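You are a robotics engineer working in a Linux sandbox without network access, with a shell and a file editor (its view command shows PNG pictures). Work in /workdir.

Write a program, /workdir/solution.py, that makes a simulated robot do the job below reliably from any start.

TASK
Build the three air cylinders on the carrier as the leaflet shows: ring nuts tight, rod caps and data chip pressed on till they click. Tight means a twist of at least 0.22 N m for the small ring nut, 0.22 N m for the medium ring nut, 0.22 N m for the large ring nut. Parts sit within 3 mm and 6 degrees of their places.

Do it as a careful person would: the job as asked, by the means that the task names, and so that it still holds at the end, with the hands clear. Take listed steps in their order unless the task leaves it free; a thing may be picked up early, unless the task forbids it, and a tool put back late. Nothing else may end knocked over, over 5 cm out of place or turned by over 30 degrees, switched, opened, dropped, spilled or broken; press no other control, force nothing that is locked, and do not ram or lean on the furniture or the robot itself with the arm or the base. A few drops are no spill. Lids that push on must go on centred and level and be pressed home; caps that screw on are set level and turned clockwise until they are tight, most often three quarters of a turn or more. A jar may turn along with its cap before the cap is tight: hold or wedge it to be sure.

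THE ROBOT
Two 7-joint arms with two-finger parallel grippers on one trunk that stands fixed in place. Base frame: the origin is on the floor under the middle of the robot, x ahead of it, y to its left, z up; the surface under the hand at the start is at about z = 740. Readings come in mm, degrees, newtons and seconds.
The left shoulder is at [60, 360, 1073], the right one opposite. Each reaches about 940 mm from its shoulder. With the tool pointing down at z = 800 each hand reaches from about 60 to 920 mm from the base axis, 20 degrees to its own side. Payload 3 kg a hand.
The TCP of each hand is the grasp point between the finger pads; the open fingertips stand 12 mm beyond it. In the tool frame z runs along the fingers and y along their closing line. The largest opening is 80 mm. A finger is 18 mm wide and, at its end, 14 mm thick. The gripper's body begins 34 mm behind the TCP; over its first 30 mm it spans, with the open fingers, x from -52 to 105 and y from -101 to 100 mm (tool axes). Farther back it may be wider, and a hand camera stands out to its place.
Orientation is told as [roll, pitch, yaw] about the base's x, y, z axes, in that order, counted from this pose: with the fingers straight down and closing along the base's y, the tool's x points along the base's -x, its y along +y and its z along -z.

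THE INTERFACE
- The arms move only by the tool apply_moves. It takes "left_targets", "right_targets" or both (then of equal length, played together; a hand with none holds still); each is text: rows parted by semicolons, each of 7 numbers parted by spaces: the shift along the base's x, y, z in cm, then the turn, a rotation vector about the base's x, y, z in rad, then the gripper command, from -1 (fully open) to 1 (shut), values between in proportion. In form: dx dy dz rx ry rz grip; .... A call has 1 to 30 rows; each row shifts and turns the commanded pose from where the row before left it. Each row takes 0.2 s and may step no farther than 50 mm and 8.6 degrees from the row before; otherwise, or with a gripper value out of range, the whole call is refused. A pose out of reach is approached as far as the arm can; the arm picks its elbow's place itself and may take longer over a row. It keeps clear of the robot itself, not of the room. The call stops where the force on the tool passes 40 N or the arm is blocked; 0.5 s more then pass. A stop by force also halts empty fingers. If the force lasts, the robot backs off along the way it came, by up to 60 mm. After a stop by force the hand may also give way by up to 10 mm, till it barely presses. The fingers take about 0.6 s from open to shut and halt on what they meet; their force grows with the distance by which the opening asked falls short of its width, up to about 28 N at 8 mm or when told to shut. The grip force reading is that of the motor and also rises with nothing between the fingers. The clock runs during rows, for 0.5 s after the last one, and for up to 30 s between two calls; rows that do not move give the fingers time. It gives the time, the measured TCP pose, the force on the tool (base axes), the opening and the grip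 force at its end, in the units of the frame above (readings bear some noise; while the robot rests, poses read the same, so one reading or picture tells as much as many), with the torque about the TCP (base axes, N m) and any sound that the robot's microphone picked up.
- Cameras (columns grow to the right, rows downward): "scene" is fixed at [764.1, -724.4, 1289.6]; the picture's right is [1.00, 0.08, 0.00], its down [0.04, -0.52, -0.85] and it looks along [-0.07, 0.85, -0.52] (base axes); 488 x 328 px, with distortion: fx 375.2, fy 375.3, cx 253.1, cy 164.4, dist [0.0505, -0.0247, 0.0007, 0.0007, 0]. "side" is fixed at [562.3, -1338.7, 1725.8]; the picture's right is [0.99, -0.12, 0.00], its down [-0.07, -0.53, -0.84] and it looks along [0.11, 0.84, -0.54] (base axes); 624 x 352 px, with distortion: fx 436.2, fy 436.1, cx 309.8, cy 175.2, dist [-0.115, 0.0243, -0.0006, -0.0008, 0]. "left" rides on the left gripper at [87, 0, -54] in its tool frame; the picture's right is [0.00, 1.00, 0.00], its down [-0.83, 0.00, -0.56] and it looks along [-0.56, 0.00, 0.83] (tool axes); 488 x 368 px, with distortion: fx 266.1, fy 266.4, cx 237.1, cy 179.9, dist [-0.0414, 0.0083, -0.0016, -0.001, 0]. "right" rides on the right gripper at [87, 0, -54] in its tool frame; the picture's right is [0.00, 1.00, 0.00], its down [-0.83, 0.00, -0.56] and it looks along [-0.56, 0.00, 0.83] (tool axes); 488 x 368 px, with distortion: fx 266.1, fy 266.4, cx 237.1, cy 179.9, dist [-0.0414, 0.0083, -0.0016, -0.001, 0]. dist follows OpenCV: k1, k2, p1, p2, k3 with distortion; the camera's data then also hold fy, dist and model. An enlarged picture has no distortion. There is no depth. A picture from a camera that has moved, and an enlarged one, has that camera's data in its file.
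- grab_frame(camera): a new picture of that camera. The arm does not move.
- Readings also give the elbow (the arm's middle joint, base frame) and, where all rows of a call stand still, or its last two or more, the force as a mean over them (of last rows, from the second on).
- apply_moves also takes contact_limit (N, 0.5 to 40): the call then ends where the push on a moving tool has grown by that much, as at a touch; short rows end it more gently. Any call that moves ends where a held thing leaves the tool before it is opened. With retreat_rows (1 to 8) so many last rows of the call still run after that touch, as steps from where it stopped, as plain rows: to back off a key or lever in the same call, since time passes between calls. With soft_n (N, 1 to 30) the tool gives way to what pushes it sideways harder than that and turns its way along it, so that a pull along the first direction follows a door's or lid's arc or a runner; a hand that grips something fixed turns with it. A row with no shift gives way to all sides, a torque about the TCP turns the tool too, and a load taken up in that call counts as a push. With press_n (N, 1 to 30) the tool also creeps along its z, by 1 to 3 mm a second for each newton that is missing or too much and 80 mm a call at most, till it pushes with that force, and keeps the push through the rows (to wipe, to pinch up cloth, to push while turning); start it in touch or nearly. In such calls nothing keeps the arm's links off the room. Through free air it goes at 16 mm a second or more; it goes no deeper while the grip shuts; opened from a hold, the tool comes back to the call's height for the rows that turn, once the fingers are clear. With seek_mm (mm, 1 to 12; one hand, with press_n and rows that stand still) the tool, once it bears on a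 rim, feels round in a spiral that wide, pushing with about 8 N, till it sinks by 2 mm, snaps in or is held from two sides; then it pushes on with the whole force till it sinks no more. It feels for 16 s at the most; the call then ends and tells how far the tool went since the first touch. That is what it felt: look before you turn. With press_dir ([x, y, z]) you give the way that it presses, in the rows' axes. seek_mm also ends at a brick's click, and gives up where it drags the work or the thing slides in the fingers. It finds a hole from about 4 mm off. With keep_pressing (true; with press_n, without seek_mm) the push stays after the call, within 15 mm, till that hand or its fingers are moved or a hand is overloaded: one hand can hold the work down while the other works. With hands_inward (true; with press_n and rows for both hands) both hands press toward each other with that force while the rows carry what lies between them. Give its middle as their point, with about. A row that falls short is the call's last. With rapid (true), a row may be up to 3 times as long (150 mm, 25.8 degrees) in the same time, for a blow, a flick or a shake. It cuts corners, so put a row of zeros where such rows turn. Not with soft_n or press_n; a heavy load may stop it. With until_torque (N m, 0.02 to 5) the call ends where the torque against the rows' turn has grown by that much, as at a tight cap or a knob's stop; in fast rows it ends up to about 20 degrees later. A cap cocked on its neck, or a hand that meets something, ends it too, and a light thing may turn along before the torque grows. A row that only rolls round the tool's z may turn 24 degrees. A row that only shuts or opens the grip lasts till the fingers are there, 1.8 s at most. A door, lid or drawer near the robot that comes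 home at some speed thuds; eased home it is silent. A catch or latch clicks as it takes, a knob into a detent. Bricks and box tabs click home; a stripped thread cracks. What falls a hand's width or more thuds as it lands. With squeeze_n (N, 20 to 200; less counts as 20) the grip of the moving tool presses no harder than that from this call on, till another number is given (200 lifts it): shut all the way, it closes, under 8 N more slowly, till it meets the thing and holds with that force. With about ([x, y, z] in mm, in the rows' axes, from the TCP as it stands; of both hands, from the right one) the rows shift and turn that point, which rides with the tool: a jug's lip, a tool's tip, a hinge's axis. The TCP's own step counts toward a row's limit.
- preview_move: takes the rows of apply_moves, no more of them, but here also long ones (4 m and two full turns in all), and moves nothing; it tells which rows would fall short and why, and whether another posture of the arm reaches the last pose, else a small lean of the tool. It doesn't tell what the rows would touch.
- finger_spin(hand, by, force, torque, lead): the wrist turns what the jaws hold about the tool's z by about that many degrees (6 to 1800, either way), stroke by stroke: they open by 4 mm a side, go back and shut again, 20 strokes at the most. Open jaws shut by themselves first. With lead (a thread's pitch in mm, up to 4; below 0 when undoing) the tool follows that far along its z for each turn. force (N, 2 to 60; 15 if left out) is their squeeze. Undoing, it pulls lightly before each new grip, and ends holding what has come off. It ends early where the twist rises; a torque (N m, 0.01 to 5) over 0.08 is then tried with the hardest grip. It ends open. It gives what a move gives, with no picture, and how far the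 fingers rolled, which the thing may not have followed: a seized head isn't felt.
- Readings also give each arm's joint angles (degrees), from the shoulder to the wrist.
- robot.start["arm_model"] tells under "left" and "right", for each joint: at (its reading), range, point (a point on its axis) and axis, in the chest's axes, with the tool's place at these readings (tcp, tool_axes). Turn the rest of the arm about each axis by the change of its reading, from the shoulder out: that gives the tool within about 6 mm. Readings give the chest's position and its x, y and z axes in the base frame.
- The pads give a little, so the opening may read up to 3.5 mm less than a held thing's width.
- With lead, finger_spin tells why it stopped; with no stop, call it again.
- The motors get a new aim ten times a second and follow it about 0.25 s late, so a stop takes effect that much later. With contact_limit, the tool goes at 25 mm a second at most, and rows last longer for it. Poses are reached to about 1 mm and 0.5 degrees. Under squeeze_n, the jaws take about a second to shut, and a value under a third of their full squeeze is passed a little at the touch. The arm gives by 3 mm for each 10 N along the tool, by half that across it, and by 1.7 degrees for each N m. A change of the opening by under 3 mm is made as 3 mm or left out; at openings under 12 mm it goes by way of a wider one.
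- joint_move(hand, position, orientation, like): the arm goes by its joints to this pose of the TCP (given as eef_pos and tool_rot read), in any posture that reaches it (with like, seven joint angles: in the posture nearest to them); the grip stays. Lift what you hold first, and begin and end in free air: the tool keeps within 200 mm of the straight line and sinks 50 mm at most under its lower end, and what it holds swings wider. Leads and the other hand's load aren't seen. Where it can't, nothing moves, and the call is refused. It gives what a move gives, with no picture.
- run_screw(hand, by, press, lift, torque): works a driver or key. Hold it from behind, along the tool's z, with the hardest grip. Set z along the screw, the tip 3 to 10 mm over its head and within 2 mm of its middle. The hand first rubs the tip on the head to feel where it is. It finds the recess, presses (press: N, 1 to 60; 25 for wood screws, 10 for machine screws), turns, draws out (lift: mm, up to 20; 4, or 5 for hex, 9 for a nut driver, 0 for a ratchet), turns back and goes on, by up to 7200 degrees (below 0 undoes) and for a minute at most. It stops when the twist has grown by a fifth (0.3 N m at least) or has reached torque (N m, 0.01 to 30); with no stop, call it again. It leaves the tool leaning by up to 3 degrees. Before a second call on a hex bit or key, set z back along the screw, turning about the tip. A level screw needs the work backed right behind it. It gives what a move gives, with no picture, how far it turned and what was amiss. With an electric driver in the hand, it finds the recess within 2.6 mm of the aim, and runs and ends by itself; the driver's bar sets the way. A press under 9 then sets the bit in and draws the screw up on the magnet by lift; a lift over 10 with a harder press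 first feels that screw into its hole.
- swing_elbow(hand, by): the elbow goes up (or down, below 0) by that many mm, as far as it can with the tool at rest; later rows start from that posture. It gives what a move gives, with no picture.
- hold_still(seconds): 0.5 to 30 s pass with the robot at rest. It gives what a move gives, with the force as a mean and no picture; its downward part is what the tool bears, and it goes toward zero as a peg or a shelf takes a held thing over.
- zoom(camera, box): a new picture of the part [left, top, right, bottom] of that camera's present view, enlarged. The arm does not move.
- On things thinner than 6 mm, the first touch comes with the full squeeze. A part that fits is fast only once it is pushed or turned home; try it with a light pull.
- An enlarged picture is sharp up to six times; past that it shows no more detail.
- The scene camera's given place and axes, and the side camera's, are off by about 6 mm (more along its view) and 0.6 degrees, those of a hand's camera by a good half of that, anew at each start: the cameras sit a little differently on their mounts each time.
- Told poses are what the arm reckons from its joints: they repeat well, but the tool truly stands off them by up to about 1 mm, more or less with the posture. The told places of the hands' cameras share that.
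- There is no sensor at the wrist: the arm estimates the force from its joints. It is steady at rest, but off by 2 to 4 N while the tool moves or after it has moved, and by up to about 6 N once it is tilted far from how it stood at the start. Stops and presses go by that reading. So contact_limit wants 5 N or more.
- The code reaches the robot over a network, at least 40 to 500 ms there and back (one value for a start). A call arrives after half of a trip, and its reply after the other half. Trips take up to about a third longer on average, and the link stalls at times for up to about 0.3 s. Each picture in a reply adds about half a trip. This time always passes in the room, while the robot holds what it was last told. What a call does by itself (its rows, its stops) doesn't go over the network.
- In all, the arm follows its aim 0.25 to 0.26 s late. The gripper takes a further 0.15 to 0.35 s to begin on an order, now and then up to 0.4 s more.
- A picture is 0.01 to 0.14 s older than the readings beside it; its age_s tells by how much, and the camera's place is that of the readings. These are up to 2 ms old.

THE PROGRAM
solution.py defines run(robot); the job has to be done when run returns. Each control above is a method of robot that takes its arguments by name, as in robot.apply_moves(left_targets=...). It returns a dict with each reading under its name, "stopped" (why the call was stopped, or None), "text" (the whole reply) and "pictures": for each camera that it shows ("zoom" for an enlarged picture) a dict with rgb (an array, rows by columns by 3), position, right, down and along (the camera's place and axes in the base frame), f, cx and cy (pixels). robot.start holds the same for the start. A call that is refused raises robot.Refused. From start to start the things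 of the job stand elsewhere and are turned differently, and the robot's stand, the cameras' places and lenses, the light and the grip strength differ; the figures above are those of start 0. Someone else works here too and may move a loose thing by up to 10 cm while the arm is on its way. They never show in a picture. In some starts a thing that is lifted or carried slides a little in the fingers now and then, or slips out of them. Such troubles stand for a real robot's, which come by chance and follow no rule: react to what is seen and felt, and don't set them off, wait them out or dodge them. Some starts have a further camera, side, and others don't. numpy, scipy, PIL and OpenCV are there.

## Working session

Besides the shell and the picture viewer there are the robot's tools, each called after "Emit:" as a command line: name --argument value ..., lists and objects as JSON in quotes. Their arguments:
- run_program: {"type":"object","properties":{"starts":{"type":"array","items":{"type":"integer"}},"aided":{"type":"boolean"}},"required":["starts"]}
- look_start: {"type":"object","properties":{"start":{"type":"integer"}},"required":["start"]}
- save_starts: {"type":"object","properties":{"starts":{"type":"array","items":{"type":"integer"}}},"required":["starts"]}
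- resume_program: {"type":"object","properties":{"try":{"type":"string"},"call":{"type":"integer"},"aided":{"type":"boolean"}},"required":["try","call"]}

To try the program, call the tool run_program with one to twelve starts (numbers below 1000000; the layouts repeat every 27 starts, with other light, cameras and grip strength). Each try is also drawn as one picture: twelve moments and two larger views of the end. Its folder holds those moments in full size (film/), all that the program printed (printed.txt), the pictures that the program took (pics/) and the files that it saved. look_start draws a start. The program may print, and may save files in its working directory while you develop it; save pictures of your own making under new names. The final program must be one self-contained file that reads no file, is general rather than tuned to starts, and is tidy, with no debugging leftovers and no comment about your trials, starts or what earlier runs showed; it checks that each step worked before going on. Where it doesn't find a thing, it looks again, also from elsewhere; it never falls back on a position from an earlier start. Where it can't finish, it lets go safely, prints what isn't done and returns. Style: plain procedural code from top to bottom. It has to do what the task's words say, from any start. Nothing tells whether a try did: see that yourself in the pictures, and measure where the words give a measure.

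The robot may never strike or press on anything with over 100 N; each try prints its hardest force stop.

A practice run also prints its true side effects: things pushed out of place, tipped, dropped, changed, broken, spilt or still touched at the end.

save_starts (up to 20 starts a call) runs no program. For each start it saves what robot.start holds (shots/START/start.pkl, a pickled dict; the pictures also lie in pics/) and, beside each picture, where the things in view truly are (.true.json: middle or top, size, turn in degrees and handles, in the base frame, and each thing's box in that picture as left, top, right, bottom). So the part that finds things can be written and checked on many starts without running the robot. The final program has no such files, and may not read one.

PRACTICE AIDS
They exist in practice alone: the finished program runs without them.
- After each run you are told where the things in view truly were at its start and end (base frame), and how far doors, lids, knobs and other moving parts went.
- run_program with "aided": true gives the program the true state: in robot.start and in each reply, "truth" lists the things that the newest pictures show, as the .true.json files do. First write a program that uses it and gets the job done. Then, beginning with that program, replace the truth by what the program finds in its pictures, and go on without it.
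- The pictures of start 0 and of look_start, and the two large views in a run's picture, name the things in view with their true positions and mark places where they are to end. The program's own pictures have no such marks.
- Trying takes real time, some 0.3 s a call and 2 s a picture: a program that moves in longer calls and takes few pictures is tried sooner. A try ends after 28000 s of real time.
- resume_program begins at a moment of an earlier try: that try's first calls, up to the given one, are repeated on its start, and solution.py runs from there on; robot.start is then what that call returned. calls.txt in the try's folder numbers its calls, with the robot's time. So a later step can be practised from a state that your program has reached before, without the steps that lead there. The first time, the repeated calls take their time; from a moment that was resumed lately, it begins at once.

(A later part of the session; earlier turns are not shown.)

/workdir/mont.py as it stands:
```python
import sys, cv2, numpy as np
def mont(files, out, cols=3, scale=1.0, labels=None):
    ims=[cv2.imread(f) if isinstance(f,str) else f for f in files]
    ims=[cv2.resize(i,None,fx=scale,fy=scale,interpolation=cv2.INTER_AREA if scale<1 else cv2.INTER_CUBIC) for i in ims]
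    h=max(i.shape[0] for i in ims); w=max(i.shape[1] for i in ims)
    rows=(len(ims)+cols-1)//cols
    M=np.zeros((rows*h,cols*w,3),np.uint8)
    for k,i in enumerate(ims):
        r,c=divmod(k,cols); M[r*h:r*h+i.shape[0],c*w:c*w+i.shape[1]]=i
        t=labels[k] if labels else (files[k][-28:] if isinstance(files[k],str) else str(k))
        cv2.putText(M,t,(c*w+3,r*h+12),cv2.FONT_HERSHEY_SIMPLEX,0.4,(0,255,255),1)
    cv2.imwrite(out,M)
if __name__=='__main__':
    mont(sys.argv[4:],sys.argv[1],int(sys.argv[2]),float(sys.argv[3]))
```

```bash
cd /workdir && sed -n 190,212p runs/036_start33/log.txt | cut -c1-330; echo; sed -n 1,32p runs/036_start34/log.txt | cut -c1-330; grep -h WRENCH runs/036_start*/log.txt | cut -c1-120 | head -50; grep -il crack runs/036_start*/log.txt
```

```text
CENTRED 118 [0. 0.] [  0.47   0.23 121.81]
LOW -0.4 [ 0.47  0.23 78.61] [319] t=593.1 [766.5  68.1 841.    0.6  -0.1] F=[0.1, -1.3, 1.1] M=[0.04, 0.0, 0.12] j=[15, 56, 11, 66, -11, 59, 28] w=24.2 gf=35.9 
CENTRED 74 [0. 0.] [ 0.47  0.23 78.61]
LOW 0.8 [ 0.53  0.03 68.02] [320] t=595.7 [766.6  67.9 830.4   0.6  -0.2] F=[0.7, 0.3, 1.7] M=[-0.18, 0.15, 0.07] j=[15, 58, 11, 66, -11, 58, 28] w=24.2 gf=36.1 
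LETGO left tilt 0 wound 23 bend 59 [322] t=598.6 [766.4  68.2 851.8   0.6  -0.1] F=[-0.7, -0.4, 0.6] M=[0.03, -0.07, -0.13] j=[15, 55, 11, 66, -11, 59, 28] w=35.2 gf=0.1 
   fit 98 large guide bush sup=0.97 pos=[765.04  68.21 807.86] d=[0.02 0.15 0.44] tilt=[-0.  0.] yaw=0.0
   fit 99 large guide bush sup=1.00 pos=[765.85  68.24 807.43] d=[0.84 0.18 0.  ] tilt=[-0.  0.] yaw=0.0
== state large_guide_bush at call 324
   fit 100 small ring nut sup=0.66 pos=[ 862.64 -102.55  739.43] d=[0.81 3.1  0.  ] tilt=[-0. -0.] yaw=-176.2
   fit 101 small ring nut sup=0.32 pos=[ 862.16 -102.44  755.43] d=[-0.47  0.11  0.  ] tilt=[0. 0.] yaw=-176.2
   fit 102 small ring nut sup=0.38 pos=[ 862.03 -101.89  739.43] d=[-0.57  0.49  0.  ] tilt=[-0. -0.] yaw=-176.2
   fit 103 small ring nut (held) sup=0.97 pos=[ 860.46 -102.55  754.81] d=[-2.03 -0.26  0.98] tilt=[-0.03  0.04] yaw=-176.2
PICKED right small ring nut room 28 [ 7.57  0.36 15.59] [-0.37 -0.   -0.93] [333] t=620.1 [ 861.7  -102.5   772.1    15.19   21.9 ] F=[0.1, 1.2, 0.4] M=[-0.21, 0.18, -0.06] j=[23, 72, -9, 55, 10, 32, -1] w=41.0 gf=36.2 
SPOT right small ring nut 0 (array([686.56, -75.  , 739.43]), np.float64(24.45927882154723)) left 0
   fit 104 small ring nut (held) sup=0.99 pos=[687.09 -74.99 753.43] d=[-0.04  0.02  0.02] tilt=[-0.04 -0.2 ] yaw=-167.0
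!  [338] stopped in row 1 (right hand): the force on the tool passed its limit at 40 N (the readings are from after the []
LETGO right tilt 0 wound 0 bend 6 [339] t=632.6 [688.2  -74.8  784.9   24.33  21.8 ] F=[-0.7, 0.2, -1.6] M=[0.17, -0.27, 0.06] j=[28, 44, -3, 108, 10, 6, -7] w=52.1 gf=0.1 stops so far: 1, the hardest at 40 N
SET right small ring nut [687.28 -74.56 739.43]
   fit 105 small ring nut sup=0.97 pos=[687.22 -74.55 739.43] d=[-0.06  0.01  0.  ] tilt=[ 0. -0.] yaw=-167.0
   fit 106 small ring nut sup=0.52 pos=[687.49 -74.72 755.43] d=[ 0.27 -0.17  0.  ] tilt=[ 0. -0.] yaw=-167.0
   fit 107 small ring nut sup=0.88 pos=[687.86 -73.85 739.43] d=[0.25 0.07 0.  ] tilt=[ 0. -0.] yaw=-167.0
   fit 108 small ring nut (held) sup=0.97 pos=[687.41 -73.72 754.76] d=[-0.55  0.32  0.43] tilt=[ 0.22 -0.14] yaw=-167.0
PICKED left small ring nut room 30 [-0.14  0.21 19.54] [-0. -0. -1.] [349] t=653.6 [687.2 -73.8 774.3 -31.5   0. ] F=[-1.6, 0.2, -0.5] M=[-0.26, -0.14, -0.19] j=[26, 63, 14, 64, -15, 54, 10] w=40.7 gf=36.3 stops so far: 1, the hardest at 40 N

survey 66.9 21 [765.96 158.92 740.87] [882.04 228.78 740.87] 0
  off small barrel [ 2.15 -3.67]
  off medium guide bush [ 4.19 -2.58]
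  off large piston [ 2.1  -2.33]
  off large guide bush [ 4.17 -3.85]
  off medium ring nut [ 5.46 -0.9 ]
== state survey at call 52
   fit 1 data chip sup=1.00 pos=[642.51 115.95 740.87] d=[ 0.24  0.95 -0.  ] tilt=[-0. -0.] yaw=-119.9
   fit 2 data chip sup=1.00 pos=[642.02 115.63 740.87] d=[-0.25 -0.07 -0.  ] tilt=[ 0. -0.] yaw=-119.9
   fit 3 data chip (held) sup=1.00 pos=[642.11 115.25 755.08] d=[ 0.39 -0.38 -0.39] tilt=[-0.11  0.11] yaw=-119.9
PICKED left data chip room 24 [ 0.18 -0.27 21.82] [ 0.  0. -1.] [60] t=78.7 [642.4 115.3 776.9 -42.6   0. ] F=[0.1, 1.0, 0.1] M=[-0.39, 0.06, 0.02] j=[13, 41, 10, 107, -12, 33, -12] w=16.6 gf=39.7 
   fit 4 data chip (held) sup=1.00 pos=[721.11 200.75 771.77] d=[-0.38  0.05  0.29] tilt=[-0.45 -0.07] yaw=-78.6
LINED data chip [-0.22 -0.67 23.79] [ 0.56 -0.24 21.53] [63] t=83.8 [722.2 201.2 786.2  -1.3   0.2] F=[1.6, 0.4, 0.2] M=[-0.17, 0.22, -0.03] j=[12, 46, 2, 95, -3, 40, 14] w=16.6 gf=40.0 
CENTRED 18 [0. 0.] [ 0.18  0.83 19.89]
!  [66] stopped in row 6 (left hand): the force on the tool changed by as much as was asked; the commanded pose now li []
LOW 5.6 [ 0.08  0.53 16.59] [66] t=87.6 [722.5 202.4 779.   -1.3   0.2] F=[-0.7, 0.1, 1.0] M=[-0.2, -0.2, -0.14] j=[12, 46, 2, 94, -3, 39, 14] w=16.6 gf=40.0 stopped in row 6 (left hand): touch
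   fit 5 data chip (held) sup=1.00 pos=[721.96 201.95 770.69] d=[-0.04  0.01  0.02] tilt=[-0.3   0.24] yaw=-78.1
LINED data chip [ 0.23 -0.07 23.12] [ 0.6  -0.23 21.51] [70] t=92.4 [722.8 201.8 785.5  -0.8  -0.1] F=[0.0, 0.1, 0.7] M=[-0.02, -0.04, -0.13] j=[11, 46, 2, 94, -2, 40, 14] w=16.6 gf=39.7 
CENTRED 18 [0. 0.] [ 0.23 -0.07 23.12]
!  [71] stopped in row 7 (left hand): the force on the tool changed by as much as was asked; the commanded pose now li []
LOW 5.6 [ 0.33 -0.07 16.62] [71] t=94.5 [722.9 201.8 779.   -0.8  -0.1] F=[-0.8, 0.3, 0.6] M=[-0.06, 0.15, 0.13] j=[11, 47, 2, 94, -2, 40, 14] w=16.6 gf=39.8 stopped in row 7 (left hand): touch
   fit 6 data chip (held) sup=1.00 pos=[721.4  201.8  770.69] d=[ 0.   -0.01 -0.  ] tilt=[-0.48  0.36] yaw=-78.6
LINED data chip [-0.33  0.23 23.01] [ 0.6  -0.23 21.51] [75] t=99.3 [722.2 202.1 785.4  -1.3  -0. ] F=[0.6, 0.4, 1.1] M=[-0.1, 0.23, -0.05] j=[11, 46, 2, 95, -2, 40, 13] w=16.6 gf=40.3 
CENTRED 18 [-0.69  0.14] [-0.33  0.23 23.01]
!  [76] stopped in row 8 (left hand): the force on the tool changed by as much as was asked; the commanded pose now li []
LOW 5.0 [-0.63  0.03 16.01] [76] t=101.6 [721.9 201.9 778.4  -1.3  -0. ] F=[-1.1, 0.2, 1.1] M=[-0.14, 0.16, -0.05] j=[11, 46, 2, 94, -2, 39, 14] w=16.6 gf=40.2 stopped in row 8 (left hand): touch
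!  [78] stopped in row 8 (left hand): the force on the tool passed its limit at 40 N (the readings are from after the  ['heard: snap']
PRESSED (15, 22) [79] t=107.3 [722.  201.8 777.7  -1.3  -0.2] F=[-2.1, 0.9, -6.1] M=[0.0, -0.04, -0.18] j=[12, 47, 2, 94, -2, 40, 14] w=16.6 gf=39.7 stops so far: 1, the hardest at 40 N
LETGO left tilt 0 wound 12 bend 41 [81] t=110.1 [722.9 201.6 801.4  -1.3  -0.1] F=[-0.4, 0.3, 0.4] M=[-0.14, -0.01, 0.04] j=[12, 44, 2, 95, -2, 41, 14] w=27.6 gf=0.0 stops so far: 1, the hardest at 40 N
   fit 7 data chip sup=1.00 pos=[721.59 201.51 751.87] d=[-0.34 -0.14 -1.01] tilt=[-0. -0.] yaw=-1.1
   fit 8 data chip sup=1.00 pos=[720.57 201.55 752.87] d=[-1.36 -0.1  -0.  ] tilt=[-0.  0.] yaw=-1.1
== state data_chip at call 83
WRENCH 0.49 [400] t=684.3 [764.7 241.  827.6 -21.1  -0. ] F=[0.3, 0.1, 0.5] M=[-0.21, 0.15, -0.03] j=[10, 46, 0, 86, 0, 
WRENCH 0.41 [430] t=802.1 [765.8 160.7 825.4  -5.9   0.1] F=[0.5, -0.4, 0.4] M=[-0.12, 0.04, 0.03] j=[17, 50, -1, 79, 1,
WRENCH 0.52 [478] t=949.3 [765.5  68.9 826.4 -10.6  -0.1] F=[0.0, -0.3, 1.3] M=[-0.1, 0.01, -0.03] j=[23, 57, -1, 67, 1,
WRENCH 0.41 [432] t=769.9 [765.8 240.9 828.3 -12.2  -0.1] F=[-2.0, -0.4, 0.2] M=[0.06, -0.25, -0.12] j=[10, 47, 0, 85, 0
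WRENCH 0.4 [479] t=913.8 [765.8 158.8 828.2  -9.3  -0.3] F=[-1.4, 0.6, 0.9] M=[-0.05, -0.13, -0.1] j=[16, 50, 0, 78, 1, 
WRENCH 0.34 [522] t=1057.3 [765.3  66.4 827.9  -3.3   0.3] F=[-1.0, -0.2, 0.1] M=[-0.06, -0.09, -0.14] j=[24, 57, -2, 67
WRENCH 0.45 [378] t=723.0 [766.2 241.  825.8 -10.8  -0.2] F=[-3.8, 2.4, 0.0] M=[-0.32, -0.18, -0.08] j=[9, 47, 0, 85, 0,
WRENCH 0.41 [414] t=861.2 [765.1 158.6 827.1 -12.   -0.1] F=[-4.5, 2.2, -1.1] M=[-0.18, -0.21, 0.09] j=[16, 50, 0, 79, 0
WRENCH 0.43 [458] t=1007.6 [765.1  66.5 825.3  -1.6  -0.1] F=[-4.1, 0.5, -1.4] M=[-0.11, -0.28, -0.12] j=[24, 57, -2, 66
WRENCH 0.47 [375] t=724.7 [766.2 242.6 827.6  -1.3   0. ] F=[0.8, 0.8, -2.7] M=[-0.02, 0.05, 0.14] j=[11, 47, -2, 85, 2,
WRENCH 0.34 [425] t=892.7 [766.4 160.5 827.3  -2.9  -0.2] F=[0.5, -0.3, -1.2] M=[-0.01, -0.04, 0.17] j=[17, 50, -1, 78, 
WRENCH 0.49 [473] t=1042.3 [766.6  68.7 826.3  -8.8  -0. ] F=[-0.1, -0.2, -0.9] M=[0.07, -0.06, 0.09] j=[23, 57, -1, 66,
WRENCH 0.45 [377] t=794.9 [765.2 242.4 826.5 -17.8   0. ] F=[1.2, -1.1, 0.8] M=[-0.04, 0.05, -0.03] j=[7, 47, 3, 85, -2,
WRENCH 0.47 [405] t=939.9 [765.3 160.2 826.2  -2.8  -0.1] F=[-0.3, 0.8, -0.1] M=[-0.14, -0.16, 0.07] j=[17, 50, -1, 79, 
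WRENCH 0.57 [451] t=1098.7 [765.2  68.2 827.8  -1.6  -0.2] F=[1.3, -1.1, -0.3] M=[0.09, 0.28, 0.04] j=[24, 57, -2, 66, 2
WRENCH 0.61 [361] t=650.0 [764.9 241.3 827.8  -5.8  -0.1] F=[0.4, -0.6, 0.2] M=[-0.03, -0.06, -0.16] j=[9, 47, 0, 85, 0,
WRENCH 0.66 [388] t=764.9 [765.4 158.2 828.2  -2.4  -0.3] F=[-0.2, -0.7, 0.9] M=[-0.03, -0.05, -0.08] j=[17, 50, -1, 78,
WRENCH 0.67 [430] t=906.9 [765.7  66.9 828.5  -2.5   0.1] F=[0.4, 0.1, 0.0] M=[-0.26, -0.15, -0.03] j=[24, 57, -2, 66, 2
WRENCH 0.22 [393] t=720.6 [766.1 242.  827.4  -4.2   0.2] F=[-0.6, 0.9, 2.2] M=[-0.01, 0.08, 0.26] j=[10, 47, -1, 85, 2,
WRENCH 0.35 [429] t=785.7 [765.7 242.2 827.1 -39.    0.2] F=[0.5, 1.3, 0.5] M=[-0.02, 0.22, 0.26] j=[5, 47, 6, 85, -5, 4
WRENCH 0.39 [473] t=914.9 [764.9 159.8 826.9 -26.9   0.2] F=[-0.5, 1.0, 0.1] M=[-0.19, 0.17, 0.15] j=[14, 50, 3, 79, -3,
WRENCH 0.49 [545] t=1108.8 [765.9  67.9 827.2 -17.7   0.1] F=[-0.6, -0.5, 0.2] M=[0.19, 0.11, 0.21] j=[22, 57, 0, 67, -1
WRENCH 0.5 [335] t=732.9 [765.1 241.6 827.6  -1.1   0. ] F=[-0.3, 0.0, 1.4] M=[0.1, -0.17, 0.0] j=[11, 47, -2, 85, 2, 48
WRENCH 0.43 [375] t=887.1 [764.8 158.7 827.3 -15.8  -0.3] F=[0.6, 0.8, 0.1] M=[0.05, -0.1, 0.21] j=[15, 50, 1, 79, -1, 5
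WRENCH 0.5 [429] t=1070.6 [765.6  69.4 827.5 -16.    0.2] F=[0.8, 0.4, 1.3] M=[0.04, -0.17, 0.03] j=[22, 57, 0, 67, 0, 5
WRENCH 0.39 [386] t=797.3 [766.1 242.3 827.6  -3.4   0.1] F=[-0.2, 0.5, -0.8] M=[-0.14, 0.0, 0.09] j=[10, 47, -1, 85, 1,
WRENCH 0.51 [436] t=959.0 [765.8 159.9 826.2  -0.3   0.1] F=[0.1, 0.2, -0.5] M=[-0.1, -0.11, 0.2] j=[17, 50, -2, 79, 2, 
WRENCH 0.74 [480] t=1110.6 [765.8  68.  825.7  -1.9   0.3] F=[-0.4, 1.4, -1.3] M=[-0.19, -0.07, 0.15] j=[24, 57, -2, 67,
WRENCH 0.35 [400] t=836.0 [764.7 242.5 825.3  -8.3  -0.3] F=[-0.4, 0.8, 1.1] M=[-0.1, -0.07, 0.08] j=[9, 47, 1, 85, -1, 
WRENCH 0.46 [436] t=972.0 [764.6 159.3 827.8  -9.2  -0.1] F=[0.3, 0.8, 0.5] M=[-0.14, -0.06, 0.01] j=[16, 50, 0, 79, 0, 
WRENCH 0.59 [483] t=1155.1 [765.5  67.6 825.4  -3.5   0.2] F=[0.0, 1.4, 1.2] M=[-0.2, -0.08, -0.01] j=[24, 57, -2, 67, 2
WRENCH 0.38 [371] t=615.4 [766.5 241.6 826.9  -7.3   0.2] F=[-0.8, 0.0, 0.4] M=[-0.01, -0.17, 0.15] j=[9, 47, 1, 85, 0, 
WRENCH 0.39 [498] t=897.6 [765.6 160.1 827.5 -23.9   0.2] F=[-1.0, 0.0, 0.4] M=[0.08, -0.06, 0.13] j=[14, 50, 3, 79, -3,
WRENCH 0.75 [541] t=1034.4 [766.   67.4 827.5  -1.5   0.3] F=[0.0, 0.0, 1.0] M=[0.23, -0.03, 0.15] j=[24, 57, -2, 67, 2,
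WRENCH 0.49 [376] t=657.8 [766.8 242.8 826.4 -17.9   0.2] F=[-0.6, 0.8, 0.7] M=[-0.16, 0.19, 0.03] j=[8, 47, 2, 85, -2, 
WRENCH 0.73 [403] t=771.0 [766.5 160.2 826.4  -1.3   0.1] F=[-0.2, 0.9, 0.4] M=[-0.15, 0.09, 0.14] j=[17, 50, -2, 79, 2,
WRENCH 0.69 [465] t=936.6 [765.9  68.2 826.7  -1.5   0.2] F=[-0.4, 1.3, -2.1] M=[-0.15, -0.05, 0.03] j=[24, 57, -2, 67, 
```

```bash
cd /workdir && ls runs/036_start33 | head -40; sed -n 334,341p runs/036_start33/calls.txt | cut -c1-600; echo; sed -n 76,80p runs/036_start34/calls.txt | cut -c1-400
```

```text
calls.txt
film
film.png
fits
log.txt
pics
printed.txt
solution.py
state_data_chip.pkl
state_large_barrel.pkl
state_large_guide_bush.pkl
state_large_piston.pkl
state_large_ring_nut.pkl
state_large_rod_cap.pkl
state_large_spring.pkl
state_medium_barrel.pkl
state_medium_guide_bush.pkl
state_medium_piston.pkl
state_medium_ring_nut.pkl
state_medium_rod_cap.pkl
state_medium_spring.pkl
state_small_barrel.pkl
state_small_guide_bush.pkl
state_small_piston.pkl
state_small_ring_nut.pkl
state_small_rod_cap.pkl
state_small_spring.pkl
state_survey.pkl
334 621.4 s preview_move
335 625.3 s apply_moves
336 625.6 s zoom
337 629.1 s apply_moves
338 630.6 s apply_moves
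339 632.6 s apply_moves
340 638.8 s apply_moves
341 639.8 s apply_moves

76 101.6 s apply_moves
77 103.8 s apply_moves
78 106.3 s apply_moves
79 107.3 s apply_moves
80 108.9 s apply_moves
```

```bash
cd /workdir && for s in 32 37; do echo == $s; n=$(grep -n "askew" runs/036_start$s/log.txt | head -1 | cut -d: -f1); sed -n $((n-8)),$((n+14))p runs/036_start$s/log.txt | cut -c1-250; done; echo == 40; n=$(grep -n "not where it was" runs/036_start40/log.txt | tail -2 | head -1 | cut -d: -f1); sed -n $((n-5)),$((n+40))p runs/036_start40/log.txt | cut -c1-220
```

```text
== 32
LINED medium ring nut [ -0.73   0.17 122.66] [-0.59  0.01 21.21] [391] t=750.2 [765.2 160.6 884.7   0.5   0. ] F=[0.1, 0.4, -1.0] M=[0.02, -0.05, 0.26] j=[16, 45, -1, 80, 1, 56, 16] w=47.9 gf=32.9 
CENTRED 118 [0. 0.] [  0.07   0.17 121.56]
LOW 0.5 [ 0.17  0.17 82.46] [393] t=755.0 [766.1 160.6 844.5   0.5   0. ] F=[0.5, -0.5, -2.0] M=[-0.05, -0.05, 0.16] j=[16, 48, -1, 79, 1, 52, 16] w=47.9 gf=33.1 
CENTRED 77 [0. 0.] [ 0.17  0.17 82.46]
!  [394] stopped in row 8 (left hand): the force on the tool changed by as much as was asked; the commanded pose now li []
LOW 8.8 [ 0.84 -0.03 76.36] [394] t=757.3 [766.7 160.4 838.4   0.6   0.2] F=[1.3, -0.5, -2.9] M=[0.09, -0.04, 0.17] j=[16, 49, -1, 79, 1, 52, 16] w=47.9 gf=32.3 stopped in row 8 (left hand): touch
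   fit 126 medium ring nut (held) sup=0.39 pos=[764.75 160.14 874.62] d=[-1.86  0.17  3.73] tilt=[ 2.05 -0.05] yaw=-124.4
   fit 127 medium ring nut (held) sup=0.93 pos=[763.97 160.03 871.51] d=[-2.64  0.06  0.62] tilt=[11.59 -0.26] yaw=-123.9
the medium ring nut sits askew in the fingers; taking it afresh
SPOT left medium ring nut 0 (array([613.88, 165.  , 740.83]), np.float64(-19.395074623563875)) left 0
   fit 128 medium ring nut (held) sup=0.82 pos=[613.51 164.66 755.06] d=[ 0.02  0.02 -0.04] tilt=[-0.32 -0.67] yaw=-144.0
LETGO left tilt 1 wound 0 bend 11 [403] t=773.3 [612.   165.8  790.4  -19.48  11.5 ] F=[1.1, -0.7, -2.5] M=[0.09, -0.09, -0.09] j=[16, 32, 3, 126, -6, 11, 4] w=58.8 gf=0.1 
SET left medium ring nut [613.92 164.88 740.83]
   fit 129 medium ring nut sup=0.91 pos=[614.26 164.5  740.83] d=[ 0.34 -0.38 -0.  ] tilt=[ 0. -0.] yaw=-144.0
   fit 130 medium ring nut sup=0.56 pos=[614.61 164.4  756.83] d=[ 0.35 -0.1   0.  ] tilt=[ 0. -0.] yaw=-144.0
   fit 131 medium ring nut sup=0.61 pos=[614.33 164.09 740.83] d=[ 0.16 -0.11  0.  ] tilt=[-0.  0.] yaw=-144.0
   fit 132 medium ring nut (held) sup=0.82 pos=[614.05 164.02 755.21] d=[-0.18  0.03  0.08] tilt=[-0.22  0.05] yaw=-144.0
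PICKED left medium ring nut room 30 [ 0.38 -0.12 21.29] [ 0.  0. -1.] [411] t=783.7 [614.4 164.  776.5 -16.8   0.1] F=[1.0, 0.8, -2.5] M=[0.01, 0.01, -0.05] j=[16, 35, 3, 117, -4, 28, 6] w=47.6 gf=33.0 
   fit 133 medium ring nut (held) sup=0.86 pos=[766.75 160.81 870.63] d=[-0.01 -0.01  0.02] tilt=[-0.14  0.02] yaw=-127.1
LINED medium ring nut [  0.33   0.22 123.4 ] [ 0.39 -0.13 21.27] [414] t=790.0 [767.2 160.8 885.5   0.1   0.1] F=[0.1, 0.9, -1.0] M=[-0.02, -0.06, 0.11] j=[16, 45, 0, 79, 0, 56, 16] w=47.6 gf=33.4 
CENTRED 118 [0. 0.] [  0.33   0.22 123.4 ]
LOW 0.0 [ 0.43  0.02 82.  ] [415] t=793.9 [767.3 160.6 844.1   0.1   0.1] F=[0.3, -0.2, -1.8] M=[0.0, 0.0, 0.25] j=[16, 49, 0, 79, 0, 52, 16] w=47.6 gf=33.5 
CENTRED 77 [0. 0.] [ 0.43  0.02 82.  ]
== 37
LINED medium ring nut [ -0.15  -0.02 123.07] [-0.05  0.09 21.13] [402] t=824.5 [766.1 159.9 884.7   1.2  -0.1] F=[-0.5, 0.6, -0.1] M=[-0.08, -0.04, 0.12] j=[17, 45, -1, 79, 1, 56, 17] w=47.8 gf=23.1 
CENTRED 118 [0. 0.] [ -0.15  -0.02 123.07]
LOW 0.4 [-0.15 -0.32 82.37] [403] t=828.5 [766.1 159.6 844.    1.2  -0.1] F=[0.3, 0.6, -1.7] M=[-0.2, -0.01, 0.24] j=[17, 49, -1, 79, 1, 53, 16] w=47.8 gf=22.2 
CENTRED 77 [0. 0.] [-0.15 -0.32 82.37]
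!  [404] stopped in row 8 (left hand): the force on the tool changed by as much as was asked; the commanded pose now li []
LOW 8.1 [ 1.5   0.18 75.67] [404] t=830.9 [767.6 160.1 837.3   1.3   0.3] F=[0.8, 1.0, -1.0] M=[-0.2, -0.12, 0.06] j=[17, 49, -1, 79, 1, 52, 17] w=47.5 gf=22.3 stopped in row 8 (left hand): touch
   fit 124 medium ring nut (held) sup=0.42 pos=[764.88 160.71 875.12] d=[-0.84  0.74  3.55] tilt=[0.65 0.05] yaw=-129.2
   fit 125 medium ring nut (held) sup=0.82 pos=[762.58 160.17 872.45] d=[-3.13  0.2   0.88] tilt=[11.98 -0.29] yaw=-128.7
the medium ring nut sits askew in the fingers; taking it afresh
SPOT left medium ring nut 0 (array([621.54, 165.  , 740.5 ]), np.float64(-19.149970415468474)) left 1
   fit 126 medium ring nut (held) sup=0.89 pos=[621.01 164.5  754.91] d=[ 0.12  0.02 -0.04] tilt=[-0.33 -1.11] yaw=-149.6
LETGO left tilt 1 wound 0 bend 11 [413] t=848.2 [619.7  165.1  790.2  -19.22  11.8 ] F=[-0.8, 0.0, -1.3] M=[-0.11, -0.19, 0.03] j=[17, 32, 2, 125, -6, 11, 4] w=59.5 gf=0.1 
SET left medium ring nut [621.43 164.17 740.5 ]
   fit 127 medium ring nut sup=0.93 pos=[621.58 163.96 740.51] d=[ 0.15 -0.21  0.  ] tilt=[ 0. -0.] yaw=-149.6
   fit 128 medium ring nut sup=0.54 pos=[621.89 163.85 756.51] d=[ 0.31 -0.11  0.  ] tilt=[ 0. -0.] yaw=-149.6
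   fit 129 medium ring nut sup=0.75 pos=[621.81 164.56 740.51] d=[0.05 0.   0.  ] tilt=[0. 0.] yaw=-149.6
   fit 130 medium ring nut (held) sup=0.87 pos=[621.16 164.84 755.48] d=[-0.42  0.17  0.28] tilt=[ 0.16 -0.11] yaw=-149.6
PICKED left medium ring nut room 30 [ 0.24 -0.04 19.32] [-0.  0. -1.] [421] t=859.4 [621.4 164.7 774.8 -16.6  -0.1] F=[0.6, 1.6, -2.0] M=[-0.23, 0.12, 0.06] j=[16, 36, 3, 116, -4, 28, 5] w=47.0 gf=23.3 
   fit 131 medium ring nut (held) sup=0.91 pos=[766.3  161.2  869.28] d=[ 0.01 -0.03  0.  ] tilt=[0.03 0.01] yaw=-131.8
LINED medium ring nut [  0.35   0.72 121.48] [ 0.23 -0.06 19.32] [424] t=866.2 [766.8 160.8 881.3   1.2   0.1] F=[0.0, 0.3, -0.7] M=[-0.07, 0.07, 0.2] j=[16, 45, 0, 79, 0, 56, 17] w=47.0 gf=23.1 
CENTRED 118 [0. 0.] [ -0.45   0.12 121.78]
LOW 0.2 [-0.45  0.02 82.18] [426] t=871.2 [766.  160.1 842.    1.2   0.1] F=[-0.6, 0.6, -0.9] M=[-0.02, -0.09, 0.24] j=[16, 49, 0, 79, 0, 52, 17] w=47.0 gf=23.2 
CENTRED 77 [0. 0.] [-0.45  0.02 82.18]
== 40
LETGO left tilt 0 wound 14 bend 53 [405] t=773.0 [766.3 160.5 848.5  -1.3   0.1] F=[-0.9, 0.9, -1.0] M=[-0.17, -0.12, 0.1] j=[17, 48, -2, 79, 2, 53, 13] w=59.4 gf=0.0 
   fit 123 medium ring nut sup=0.80 pos=[766.43 160.74 805.39] d=[-0.56  0.07 -0.1 ] tilt=[0. 0.] yaw=0.0
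   fit 124 medium ring nut sup=0.78 pos=[766.35 160.75 805.49] d=[-0.64  0.07 -0.  ] tilt=[0. 0.] yaw=0.0
== state medium_ring_nut at call 407
   fit 125 large ring nut sup=0.44 pos=[ 720.26 -231.33  740.49] d=[-0.66 -0.88 -0.  ] tilt=[ 0. -0.] yaw=154.3
the large ring nut is not where it was; looking for it
!!! LOST large ring nut [ 720.92 -230.45  740.49] [411] t=782.7 [ 470.4  499.6 1020.4   -0.1    0.1] F=[0.8, 1.9, -0.5] M=[-0.21, 0.08, 0.08] j=[-2, -17, -17, 144, -6, 52, -15] w=59.4 gf=0.0  [411] t=782.7 [ 720.7 -230.1
== state lost411 at call 411
   fit 126 medium rod cap sup=1.00 pos=[ 845.41 -272.55  740.49] d=[ 1.29 -1.05 -0.  ] tilt=[-0. -0.] yaw=156.9
   fit 127 medium rod cap sup=1.00 pos=[ 843.72 -272.32  757.49] d=[-1.69  0.23 -0.  ] tilt=[0. 0.] yaw=156.9
   ident [418] large ring nut at [ 722. -230.  748.] -> large ring nut 0.96 [ 721.33 -231.41  748.49] tilt 0
   fit 128 large ring nut sup=0.57 pos=[ 721.61 -231.41  756.49] d=[ 0.28  0.   -0.  ] tilt=[-0. -0.] yaw=179.2
!! LOOKED ROUND [ 720.92 -230.45  740.49]
!!! FOUND large ring nut [ 721.33 -231.41  748.49] [0. 0. 1.]
   fit 129 large ring nut sup=0.45 pos=[ 720.28 -231.37  740.49] d=[-1.04  0.04 -0.  ] tilt=[0. 0.] yaw=179.2
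the large ring nut is not where it was; looking for it
!!! LOST large ring nut [ 721.33 -231.41  740.49] [421] t=795.6 [ 470.1  499.7 1020.5   -0.1    0.1] F=[-0.8, 1.2, -1.2] M=[-0.13, -0.06, 0.05] j=[-2, -17, -17, 144, -6, 52, -15] w=59.4 gf=0.1  [421] t=795.6 [ 721.2 -230
== state lost421 at call 421
   fit 130 medium rod cap sup=1.00 pos=[ 845.16 -272.38  740.49] d=[-0.25  0.16 -0.  ] tilt=[-0. -0.] yaw=156.9
   fit 131 medium rod cap sup=0.95 pos=[ 843.49 -272.17  757.49] d=[-1.67  0.21 -0.  ] tilt=[0. 0.] yaw=156.9
   ident [428] large ring nut at [ 722. -230.  748.] -> large ring nut 0.97 [ 721.86 -231.1   748.49] tilt 0
   fit 132 large ring nut sup=0.57 pos=[ 722.13 -231.11  756.49] d=[ 0.27 -0.01 -0.  ] tilt=[-0. -0.] yaw=179.5
!! LOOKED ROUND [ 721.33 -231.41  740.49]
!!! FOUND large ring nut [ 721.86 -231.1   748.49] [0. 0. 1.]
   fit 133 large ring nut sup=0.46 pos=[ 720.4  -231.23  740.49] d=[-1.46 -0.13 -0.  ] tilt=[0. 0.] yaw=179.5
   fit 134 large ring nut sup=0.38 pos=[ 720.62 -231.15  756.49] d=[ 0.22  0.08 -0.  ] tilt=[-0. -0.] yaw=179.5
   fit 135 large ring nut sup=0.50 pos=[ 720.08 -230.82  740.49] d=[-0.28  0.13 -0.  ] tilt=[0. 0.] yaw=179.5
   fit 136 large ring nut (held) sup=0.95 pos=[ 720.63 -231.11  753.75] d=[ 0.76  0.17 -0.93] tilt=[ 0.05 -0.16] yaw=179.4
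PICKED right large ring nut room 30 [-0.13  0.06 23.35] [-0.    0.01 -1.  ] [436] t=815.2 [ 720.5 -231.4  777.1    8.5    0.1] F=[1.0, -1.3, -0.8] M=[0.06, 0.13, -0.03] j=[28, 48, -19, 96, 23, 40, -11] w=55.7 gf=35.6 
SPOT right large ring nut 0 (array([ 632.72, -150.  ,  740.49]), np.float64(20.136639625071076)) left 0
   fit 137 large ring nut (held) sup=0.96 pos=[ 632.5  -149.48  755.31] d=[ 0.08  0.03 -0.04] tilt=[-0.13  0.12] yaw=-168.7
LETGO right tilt 0 wound 0 bend 32 [442] t=824.5 [ 632.4 -150.1  793.8   20.4    0. ] F=[1.4, -0.5, -0.3] M=[0.06, -0.01, -0.04] j=[37, 37, -16, 113, 18, 33, -12] w=66.7 gf=0.0 
SET right large ring nut [ 632.69 -150.17  740.49]
   fit 138 large ring nut sup=0.83 pos=[ 633.21 -149.73  740.49] d=[ 0.53  0.44 -0.  ] tilt=[ 0. -0.] yaw=-168.8
   fit 139 large ring nut sup=0.56 pos=[ 633.55 -149.94  756.49] d=[ 0.33 -0.21  0.  ] tilt=[-0.  0.] yaw=-168.8
   fit 140 large ring nut sup=0.96 pos=[ 633.31 -149.94  740.49] d=[ 0.25  0.04 -0.  ] tilt=[ 0. -0.] yaw=-168.8
   fit 141 large ring nut (held) sup=0.95 pos=[ 633.01 -149.72  755.1 ] d=[ 0.    0.03 -0.09] tilt=[0.03 0.  ] yaw=-168.8
PICKED left large ring nut room 25 [-0.76  0.22 21.  ] [ 0. -0. -1.] [451] t=841.8 [ 632.3 -149.5  776.1  -31.5   -0.1] F=[-3.2, -0.4, -0.9] M=[-0.1, -0.27, -0.08] j=[38, 63, 6, 63, -7, 54, 13] w=54.5 gf=35.6 
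   fit 142 large ring nut (held) sup=0.92 pos=[766.42  68.57 870.26] d=[ 0.19  0.02 -0.04] tilt=[-0.35  0.06] yaw=-137.3
LINED large ring nut [ -0.14  -0.11 122.77] [-0.95  0.24 21.04] [454] t=848.5 [765.4  68.4 884.3  -0.    0.2] F=[-0.4, 0.3, -1.8] M=[0.1, -0.1, 0.07] j=[23, 51, 0, 68, 0, 61, 22] w=54.5 gf=35.8 
CENTRED 118 [0. 0.] [ -0.14  -0.11 122.77]
LOW -0.0 [-0.04 -0.01 81.97] [455] t=852.3 [765.5  68.5 843.5  -0.    0.2] F=[-0.8, 0.3, -2.5] M=[-0.03, 0.13, 0.01] j=[23, 55, 0, 68, 0, 57, 22] w=54.5 gf=36.0 
CENTRED 77 [0. 0.] [-0.04 -0.01 81.97]
LOW 1.9 [-0.24 -0.11 69.47] [456] t=854.5 [765.3  68.4 831.   -0.    0.2] F=[-1.5, 0.6, 2.2] M=[0.05, 0.06, 0.12] j=[23, 56, 0, 67, 0, 56, 22] w=54.5 gf=35.9 
SPIN (1254,) [457] t=920.5 [ 765.3   68.4  826.7 -230.    -0.2] F=[-0.7, 0.3, 0.8] M=[-0.03, -0.15, -0.06] j=[2, 62, 34, 66, -34, 61, -193] w=69.9 gf=0.0 fingers rolled: 1130.0 | strokes: 7
   fit 143 large ring nut sup=0.82 pos=[766.13  68.46 805.19] d=[-0.44 -0.29 -1.3 ] tilt=[-0. -0.] yaw=0.0
```

```bash
cd /workdir && python3 mont.py /tmp/m.png 3 1.0 runs/036_start40/fits/{125,128,133,135,136,138}.jpg && cat src/20_vision.py
```

```text
# ---------------------------------------------------------------- pictures

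def make_view(picture, hand):
    """A hand camera's picture together with the hand's state at that moment."""
    view = SimpleNamespace(rgb=picture["rgb"], hand=hand, opening=opening_of(hand), dist=picture.get("dist"),
                           f=np.array([picture["f"], picture.get("fy", picture["f"])]),
                           centre=np.array([picture["cx"], picture["cy"]]) - .5)
    view.tcp, view.tool = tool_of(hand)
    view.eye, view.axes = mounted(view, world.mount[hand])
    return view


def told_mount(picture, hand):
    """The camera's place and rotation vector in the tool's frame, as the robot tells them."""
    tcp, tool = tool_of(hand)
    axes = np.array([picture["right"], picture["down"], picture["along"]], float)
    return np.concatenate([(picture["position"] - tcp) @ tool,
                           Rotation.from_matrix(tool.T @ axes.T).as_rotvec(degrees=True)])


def mounted(view, mount):
    return view.tcp + view.tool @ mount[:3], (view.tool @ turn(mount[3:6])).T


def project(view, points, camera=None):
    eye, axes = camera or (view.eye, view.axes)
    p = (points - eye) @ axes.T
    xy = p[..., :2] / np.maximum(p[..., 2:], 1.0)
    if view.dist is not None:
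        k1, k2, p1, p2, k3 = view.dist
        x, y = np.moveaxis(np.clip(xy, -1.5, 1.5), -1, 0)
        r = x * x + y * y
        g = 1 + r * (k1 + r * (k2 + r * k3))
        xy = np.stack([x * g + 2 * p1 * x * y + p2 * (r + 2 * x * x),
                       y * g + p1 * (r + 2 * y * y) + 2 * p2 * x * y], -1)
    return xy * view.f + view.centre


def in_picture(view, pixels, border=3):
    rows, columns = view.rgb.shape[:2]
    return ((pixels >= border) & (pixels < np.array([columns, rows]) - 1 - border)).all(-1)


def pixels_per_mm(view, point):
    return view.f[0] / max((point - view.eye) @ view.axes[2], 20.0)


def sample(image, pixels):
    flat = pixels.reshape(-1, 2).astype(np.float32)
    padded = np.pad(flat, ((0, -len(flat) % 1024 or 1024), (0, 0))).reshape(-1, 1024, 2)
    values = cv2.remap(image, padded, None, cv2.INTER_LINEAR, borderMode=cv2.BORDER_REPLICATE)
    return values.reshape(-1, *image.shape[2:])[:len(flat)].reshape(pixels.shape[:-1] + image.shape[2:])


def grab(hand):
    return make_view(world.robot.grab_frame(camera=hand)["pictures"][hand], hand)


def zoom(hand, box):
    reply = world.robot.zoom(camera=hand, box=[int(round(v)) for v in box])
    return make_view(reply["pictures"]["zoom"], hand)


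def look_at(hand, point, radius):
    """An enlarged picture of what lies within the radius of a point."""
    whole = make_view(world.lens[hand], hand)
    size = np.array(whole.rgb.shape[1::-1], float)
    half = size * np.clip(radius * pixels_per_mm(whole, point) / size[1], 1 / 11, 1 / 2)
    centre = np.clip(project(whole, point), half, size - half)
    return zoom(hand, [*(centre - half), *(centre + half)])


# ---------------------------------------------------------------- outlines

def edge_rows(points, tangents, inward, colour):
    """Edge samples as rows: point, tangent, the way into the colour, and the colour."""
    rows = np.empty((len(points), 10))
    rows[:, :3], rows[:, 3:6], rows[:, 6:9], rows[:, 9] = points, tangents, inward, colour
    return rows


def line_edge(a, b, inward, colour, spacing):
    a, b = np.array(a, float), np.array(b, float)
    count = max(2, int(np.linalg.norm(b - a) / spacing))
    return edge_rows(np.linspace(a, b, count), unit(b - a), inward, colour)


def ring_edge(r, z, colour, inward, spacing):
    a = np.linspace(0, 2 * np.pi, max(12, int(2 * np.pi * r / spacing)), endpoint=False)
    out = np.stack([np.cos(a), np.sin(a), 0 * a], 1)
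    return edge_rows(r * out + z * UP, np.cross(UP, out), inward[0] * out + inward[1] * UP, colour)


def square_edge(half, z, colour, rise, spacing):
    sides = [about_z(a) for a in (0, 90, 180, 270)]
    return np.vstack([line_edge(s @ [half, 1.5 - half, z], s @ [half, half - 1.5, z], s @ [-1, 0, rise],
                                colour, spacing) for s in sides])


def hidden(view, points, part):
    """Which of a part's points lie behind a finger, the leaflet or another part, as the camera sees them."""
    eye, ends = (view.eye - view.tcp) @ view.tool, (points - view.tcp) @ view.tool
    result = leaflet_gap(points) < -3
    for low, high in finger_boxes(view.opening):
        result |= cuts_box(np.array(low) - .7, np.array(high) + .7, eye, ends)
    for other in world.parts:
        if other.name != part.name and other.pos is not None:
            result |= cuts_part(other, (view.eye - other.pos) @ other.axes, (points - other.pos) @ other.axes, .4)
    return result


def own_outline(part, eye, spacing):
    """The edges that a part shows to an eye at that place in its frame."""
    contour = [ring_edge(*ring, spacing) for ring in part.rings]
    for r, bottom, top, colour in part.sides:
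        spread = np.degrees(np.arccos(min(1.0, r / (np.hypot(eye[0], eye[1]) + 1e-6))))
        for sign in (-1, 1):
            out = about_z(bearing(eye) + sign * spread)[:, 0]
            contour.append(line_edge(r * out + bottom * UP, r * out + top * UP, -out, colour, spacing))
    if part.foot:
        contour += [square_edge(part.foot, z, part.colour, rise, spacing) for z, rise in ((.9, 1), (FOOT_TOP, -1))]
        for x, y in ((1, 1), (1, -1), (-1, 1), (-1, -1)):
            corner = part.foot * np.array([x, y, 0])
            contour.append(line_edge(corner + 1.5 * UP, corner + 9 * UP, [-x, -y, 0], part.colour, spacing))
    contour = np.vstack(contour)
    ray = unit(contour[:, :3] - eye)
    across = unit(np.cross(contour[:, 3:6], ray))
    beside = contour[:, :3] - .25 * across * np.sign((across * contour[:, 6:9]).sum(1))[:, None]
    contour = contour[~cuts_part(part, eye, beside + 150 * ray)]
    if not part.inner:
        return contour
    inner = np.vstack([ring_edge(*ring, spacing) for ring in part.inner])
    lifted = inner[:, :3] + np.where(inner[:, 2:3] > part.height - 1.5, 1.3, 0) * UP
    return np.vstack([contour, inner[~cuts_part(part, eye, lifted, -.1)]])


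def shown_edges(part, eye, spacing):
    if part.kind == "carrier":
        return carrier_outline(eye, 2 * spacing)
    return leaflet_outline(3 * spacing) if part.kind == "leaflet" else own_outline(part, eye, spacing)


def outline(part, pos, axes, view, spacing=1.2):
    """The part's edges that this view can show, in the part's frame."""
    edges = shown_edges(part, (view.eye - pos) @ axes, spacing)
    points = pos + edges[:, :3] @ axes.T
    seen = in_picture(view, project(view, points)) & ~hidden(view, points, part)
    if part.fitted:
        seen &= points[:, 2] > world.table + POCKET_TOP
    return edges[seen]


def leaflet_outline(spacing):
    """The dark panel and the coloured figures in the leaflet's lowest row, in its frame."""
    corners = np.array([[11, -14, 0], [11, -196, 0], [82, -196, 0], [82, -14, 0]], float)
    edges = [line_edge(a, b, corners.mean(0) - (a + b) / 2, BLACK, 2 * spacing)
             for a, b in zip(corners, np.roll(corners, 1, 0))]
    for up, left, r, colour in ((50, -45, 13, BLUE), (50, -159, 18, RED), (55, 146, 9, BLUE), (50, 67, 11, RED)):
        edges.append(ring_edge(r, 0, colour, (-1, 0), spacing))
        edges[-1][:, :2] += up, left
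    edges.append(line_edge([1, -210, 0], [1, 210, 0], [1, 0, 0], BRIGHT, 4 * spacing))
    edges, lean = np.vstack(edges), turn([0, -np.degrees(LEAFLET_SLOPE), 0])
    edges[:, :9] = (edges[:, :9].reshape(-1, 3) @ lean.T).reshape(-1, 9)
    return edges


def carrier_outline(eye, spacing):
    """The pockets' bright rims and the socket's dark outline, in the carrier's frame."""
    edges = []
    for xy, half in zip(POCKETS, POCKET_HALF):
        rim = square_edge(half, POCKET_TOP, BRIGHT, 0, spacing)
        rim[:, :2] += xy
        edges.append(rim)
    ring = ring_edge(12.3, SOCKET_TOP, BLACK, (-1, 0), spacing / 2)
    ring[:, :2] += SOCKET
    return np.vstack(edges + [ring[((eye - ring[:, :3]) * ring[:, 6:9]).sum(1) > 5]])


# ---------------------------------------------------------------- fitting outlines to pictures

def colour_planes(view, blur, part=None):
    """The picture as one plane per colour; a spring's coils are closed up to a solid shape."""
    planes = cv2.GaussianBlur(view.rgb.astype(np.float32), (0, 0), .8) @ WEIGHTS.T
    if part is not None and part.kind == "spring":
        width = int(4.5 * pixels_per_mm(view, middle(part))) | 1
        disc = cv2.getStructuringElement(cv2.MORPH_ELLIPSE, (width, width))
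        planes[..., part.colour] = cv2.morphologyEx(planes[..., part.colour].copy(), cv2.MORPH_CLOSE, disc)
    return cv2.GaussianBlur(planes, (0, 0), blur)


def pick_plane(planes, pixels, colours):
    """Each edge's own colour at its pixels; the edges run along the pixels' first axis."""
    values = np.empty(pixels.shape[:-1], np.float32)
    for colour in np.unique(colours):
        values[colours == colour] = sample(np.ascontiguousarray(planes[..., int(colour)]), pixels[colours == colour])
    return values


def edge_frames(edges, to_pixels):
    """Where the edges fall in the picture, their direction there, and their inward normal."""
    pixels = to_pixels(edges[:, :3])
    along = unit(to_pixels(edges[:, :3] + .1 * edges[:, 3:6]) - pixels)
    normal = along[:, ::-1] * [1, -1]
    inward = ((to_pixels(edges[:, :3] + .1 * edges[:, 6:9]) - pixels) * normal).sum(1)
    return pixels, along, normal * np.where(inward < 0, -1, 1)[:, None]


def trace_edges(planes, edges, to_pixels, reach):
    """The picture's edge nearest to each model edge, within reach (pixels), and whether there is one."""
    pixels, along, normal = edge_frames(edges, to_pixels)
    steps = np.arange(-reach - 1, reach + 1.01, .5)
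    grid = (pixels[:, None, None] + normal[:, None, None] * steps[:, None, None]
            + along[:, None, None] * np.array([-2, 0, 2])[:, None])
    profile = pick_plane(planes, grid, edges[:, 9]).mean(2)
    slope, steps = profile[:, 2:] - profile[:, :-2], steps[1:-1]
    slope = np.where(edges[:, 9:] == EITHER, np.abs(slope), slope)
    grain = np.median(np.abs(planes[::7, 1::7] - planes[::7, :-1:7]), (0, 1))
    floor = np.maximum(1.2, 4 * grain)[edges[:, 9].astype(int), None]
    peak = np.zeros(slope.shape, bool)
    peak[:, 1:-1] = (slope[:, 1:-1] >= slope[:, 2:]) & (slope[:, 1:-1] > slope[:, :-2]) & (slope[:, 1:-1] > floor)
    merit = peak * np.abs(slope) ** .7 * np.exp(-.5 * (steps / (.8 * reach)) ** 2)
    row, k = np.arange(len(edges)), np.clip(merit.argmax(1), 1, len(steps) - 2)
    a, b, c = slope[row, k - 1], slope[row, k], slope[row, k + 1]
    offset = steps[k] + .25 * np.clip((a - c) / np.minimum(a - 2 * b + c, -1e-6), -1, 1)
    return pixels + normal * offset[:, None], normal, peak[row, k]


def refine(targets, x, prior, spread, reaches):
    """Fits parameters so that model edges fall on the pictures' edges.

    Each target is (planes, pixels per mm, edges_for(x), pixels_for(x, points)). Gives the parameters
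    and the share of the model's edges that were found where they belong.
    """
    support = 0.0
    for reach in reaches:
        found, total = [], 0
        for planes, scale, edges_for, pixels_for in targets:
            edges = edges_for(x)
            total += len(edges)
            if len(edges):
                hit, normal, ok = trace_edges(planes, edges, lambda p: pixels_for(x, p), max(2.5, reach * scale))
                found.append((pixels_for, edges[ok, :3], hit[ok], normal[ok] / max(reach * scale / 4, .6)))
        if sum(len(f[1]) for f in found) < 12:
            return x, 0.0

        def misses(y):
            return np.concatenate([((f(y, p) - hit) * normal).sum(1) for f, p, hit, normal in found])

        def residuals(y):
            m = misses(y)
            return np.concatenate([np.sign(m) * np.sqrt(np.log1p(m * m)) * .4, (y - prior) / spread])

        x = least_squares(residuals, x, diff_step=None, x_scale=np.minimum(spread, 1.0), max_nfev=12).x
        support = (np.abs(misses(x)) < 2.2).sum() / total
    return x, support


def edge_scores(planes, edges, to_pixels, pixel_sets, contrast):
    """How well the edges are borne out at each of several sets of pixels (edges by sets by 2)."""
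    normal = edge_frames(edges, to_pixels)[2][:, None]
    slope = (pick_plane(planes, pixel_sets + normal, edges[:, 9])
             - pick_plane(planes, pixel_sets - normal, edges[:, 9])) / contrast
    slope = np.where(edges[:, 9:] == EITHER, np.abs(slope) - .1, np.maximum(slope, 0))
    return (slope / (1 + np.abs(slope))).mean(0)


def fit_part(part, views, spread, frame=None, pivot=None):
    """The part's pose that best explains the views, near its present one: (pos, axes, support).

    spread tells how far it may have shifted along, and turned about, the frame's three axes.
    """
    frame = np.eye(3) if frame is None else frame
    pivot = part.pos if pivot is None else pivot
    spread = np.array(spread, float)

    def placed(x):
        rotation = turn(frame @ x[3:])
        return pivot + rotation @ (part.pos - pivot) + frame @ x[:3], rotation @ part.axes

    def pixels_in(view):
        def pixels_for(x, points):
            pos, axes = placed(x)
            return project(view, pos + points @ axes.T)
        return pixels_for

    x = np.zeros(6)
    sweep = max(part.radius, part.height / 2 * np.linalg.norm(np.cross(part.axes[:, 2], frame[:, 2])))
    oblique = np.linalg.norm(np.cross(unit(middle(part) - views[0].eye), frame[:, 2]))
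    lever = np.array([1, 1, 1 if oblique > .1 else 10] + [57.3 / max(part.height, 25) * 1.5] * 2 + [57.3 / sweep])
    free = max((spread / lever > .5).sum(), 1)
    step = max(.8, (np.prod(np.maximum(4 * spread / lever, 1)) / min(24 ** free, 14000)) ** (1 / free))
    ranges = [np.arange(-int(2 * s / d), int(2 * s / d) + 1) * d for s, d in zip(spread, step * lever)]
    trials = np.stack(np.meshgrid(*ranges), -1).reshape(-1, 6)
    if len(trials) > 1:
        rotations = Rotation.from_rotvec(trials[:, 3:] @ frame.T, degrees=True).as_matrix()
        scores = -.004 * ((trials / spread) ** 2).sum(1)
        for view in views:
            edges = outline(part, part.pos, part.axes, view, 2.5)
            blur = max(.8, .5 * step * pixels_per_mm(view, middle(part)))
            planes, arms = colour_planes(view, blur, part), part.pos + edges[:, :3] @ part.axes.T - pivot
            for some in np.array_split(np.arange(len(trials)), 1 + len(trials) // 1000) if len(edges) else ():
                points = pivot + np.einsum("tij,ej->eti", rotations[some], arms) + trials[some, :3] @ frame.T
                scores[some] += edge_scores(planes, edges, lambda p: pixels_in(view)(x, p), project(view, points),
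                                            25 / (blur + 1)) / len(views)
        x = trials[scores.argmax()]
    targets = [(colour_planes(view, .7, part), pixels_per_mm(view, middle(part)),
                lambda y, view=view: outline(part, *placed(y), view), pixels_in(view)) for view in views]
    x, support = refine(targets, x, np.zeros(6), spread, (1.5 * step, 1.0, .7, .6))
    return (*placed(x), support)


def foot_score(part, axes, view, planes):
    """How well the view bears out a barrel's square foot, were it turned so."""
    def to_pixels(points):
        return project(view, part.pos + points @ axes.T)

    edges = outline(part, part.pos, axes, view)
    edges = edges[edges[:, 2] <= FOOT_TOP]
    return edge_scores(planes, edges, to_pixels, to_pixels(edges[:, :3])[:, None], 12)[0] if len(edges) > 9 else 0.0


def fit_resting(part, view, shift, free=False):
    """Like fit_part, for a part at rest; only one that is free or propped may rise or tilt."""
    trial, free, lying = copy(part), free or propped(part), abs(part.axes[2, 2]) < .97
    sight = unit(middle(part) - view.eye)
    across = unit(np.cross(view.axes[1], sight))
    frame = np.array([across, np.cross(sight, across), sight]).T if free else None

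    def refit(slide, swing):
        spread = (slide, slide, 10, 4, 4, 3) if free else (slide, slide, .01, .01, .01, swing)
        trial.pos, trial.axes, share = fit_part(trial, [view], spread, frame, middle(trial))
        return share

    if part.foot and (free or not lying):
        trial.foot = 0.0
        refit(shift, .01)
        trial.foot, planes, shift = part.foot, colour_planes(view, 2.0), .8
        trial.axes = max((trial.axes @ about_z(roll) for roll in sorted(range(-45, 45, 3), key=abs)),
                         key=lambda axes: foot_score(trial, axes, view, planes))
    support = refit(shift, 4 if lying else 1.5 if part.foot else .01)
    return trial.pos, trial.axes, support


def mouth_contrast(part, view):
    """How much darker the view is just inside the rim of the part's mouth than just outside it."""
    plane, rim = colour_planes(view, .8)[..., BRIGHT] + 6, ring_edge(part.mouth, 0, EITHER, (1, 0), 1.0)
    inside, outside = (sample(plane, project(view, part.pos + (rim[:, :3] + by * rim[:, 6:9]) @ part.axes.T))
                       for by in (-1.5, 1.0))
    return np.median(np.log(outside / inside))


def tell_ends(part, view):
    """Turns a resting part's pose end for end if the view shows that its mouth is at the other end."""
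    facing = unit(view.eye - middle(part)) @ part.axes[:, 2]
    if part.mouth and abs(facing) > .35:
        turned = copy(part)
        turned.pos, turned.axes = part.pos + part.height * part.axes[:, 2], part.axes * [1, -1, -1]
        turned.pos, turned.axes, _ = fit_resting(turned, view, 1.0)
        if mouth_contrast(turned, view) > .2 if facing > 0 else mouth_contrast(part, view) < .1:
            part.pos, part.axes = turned.pos, turned.axes
```

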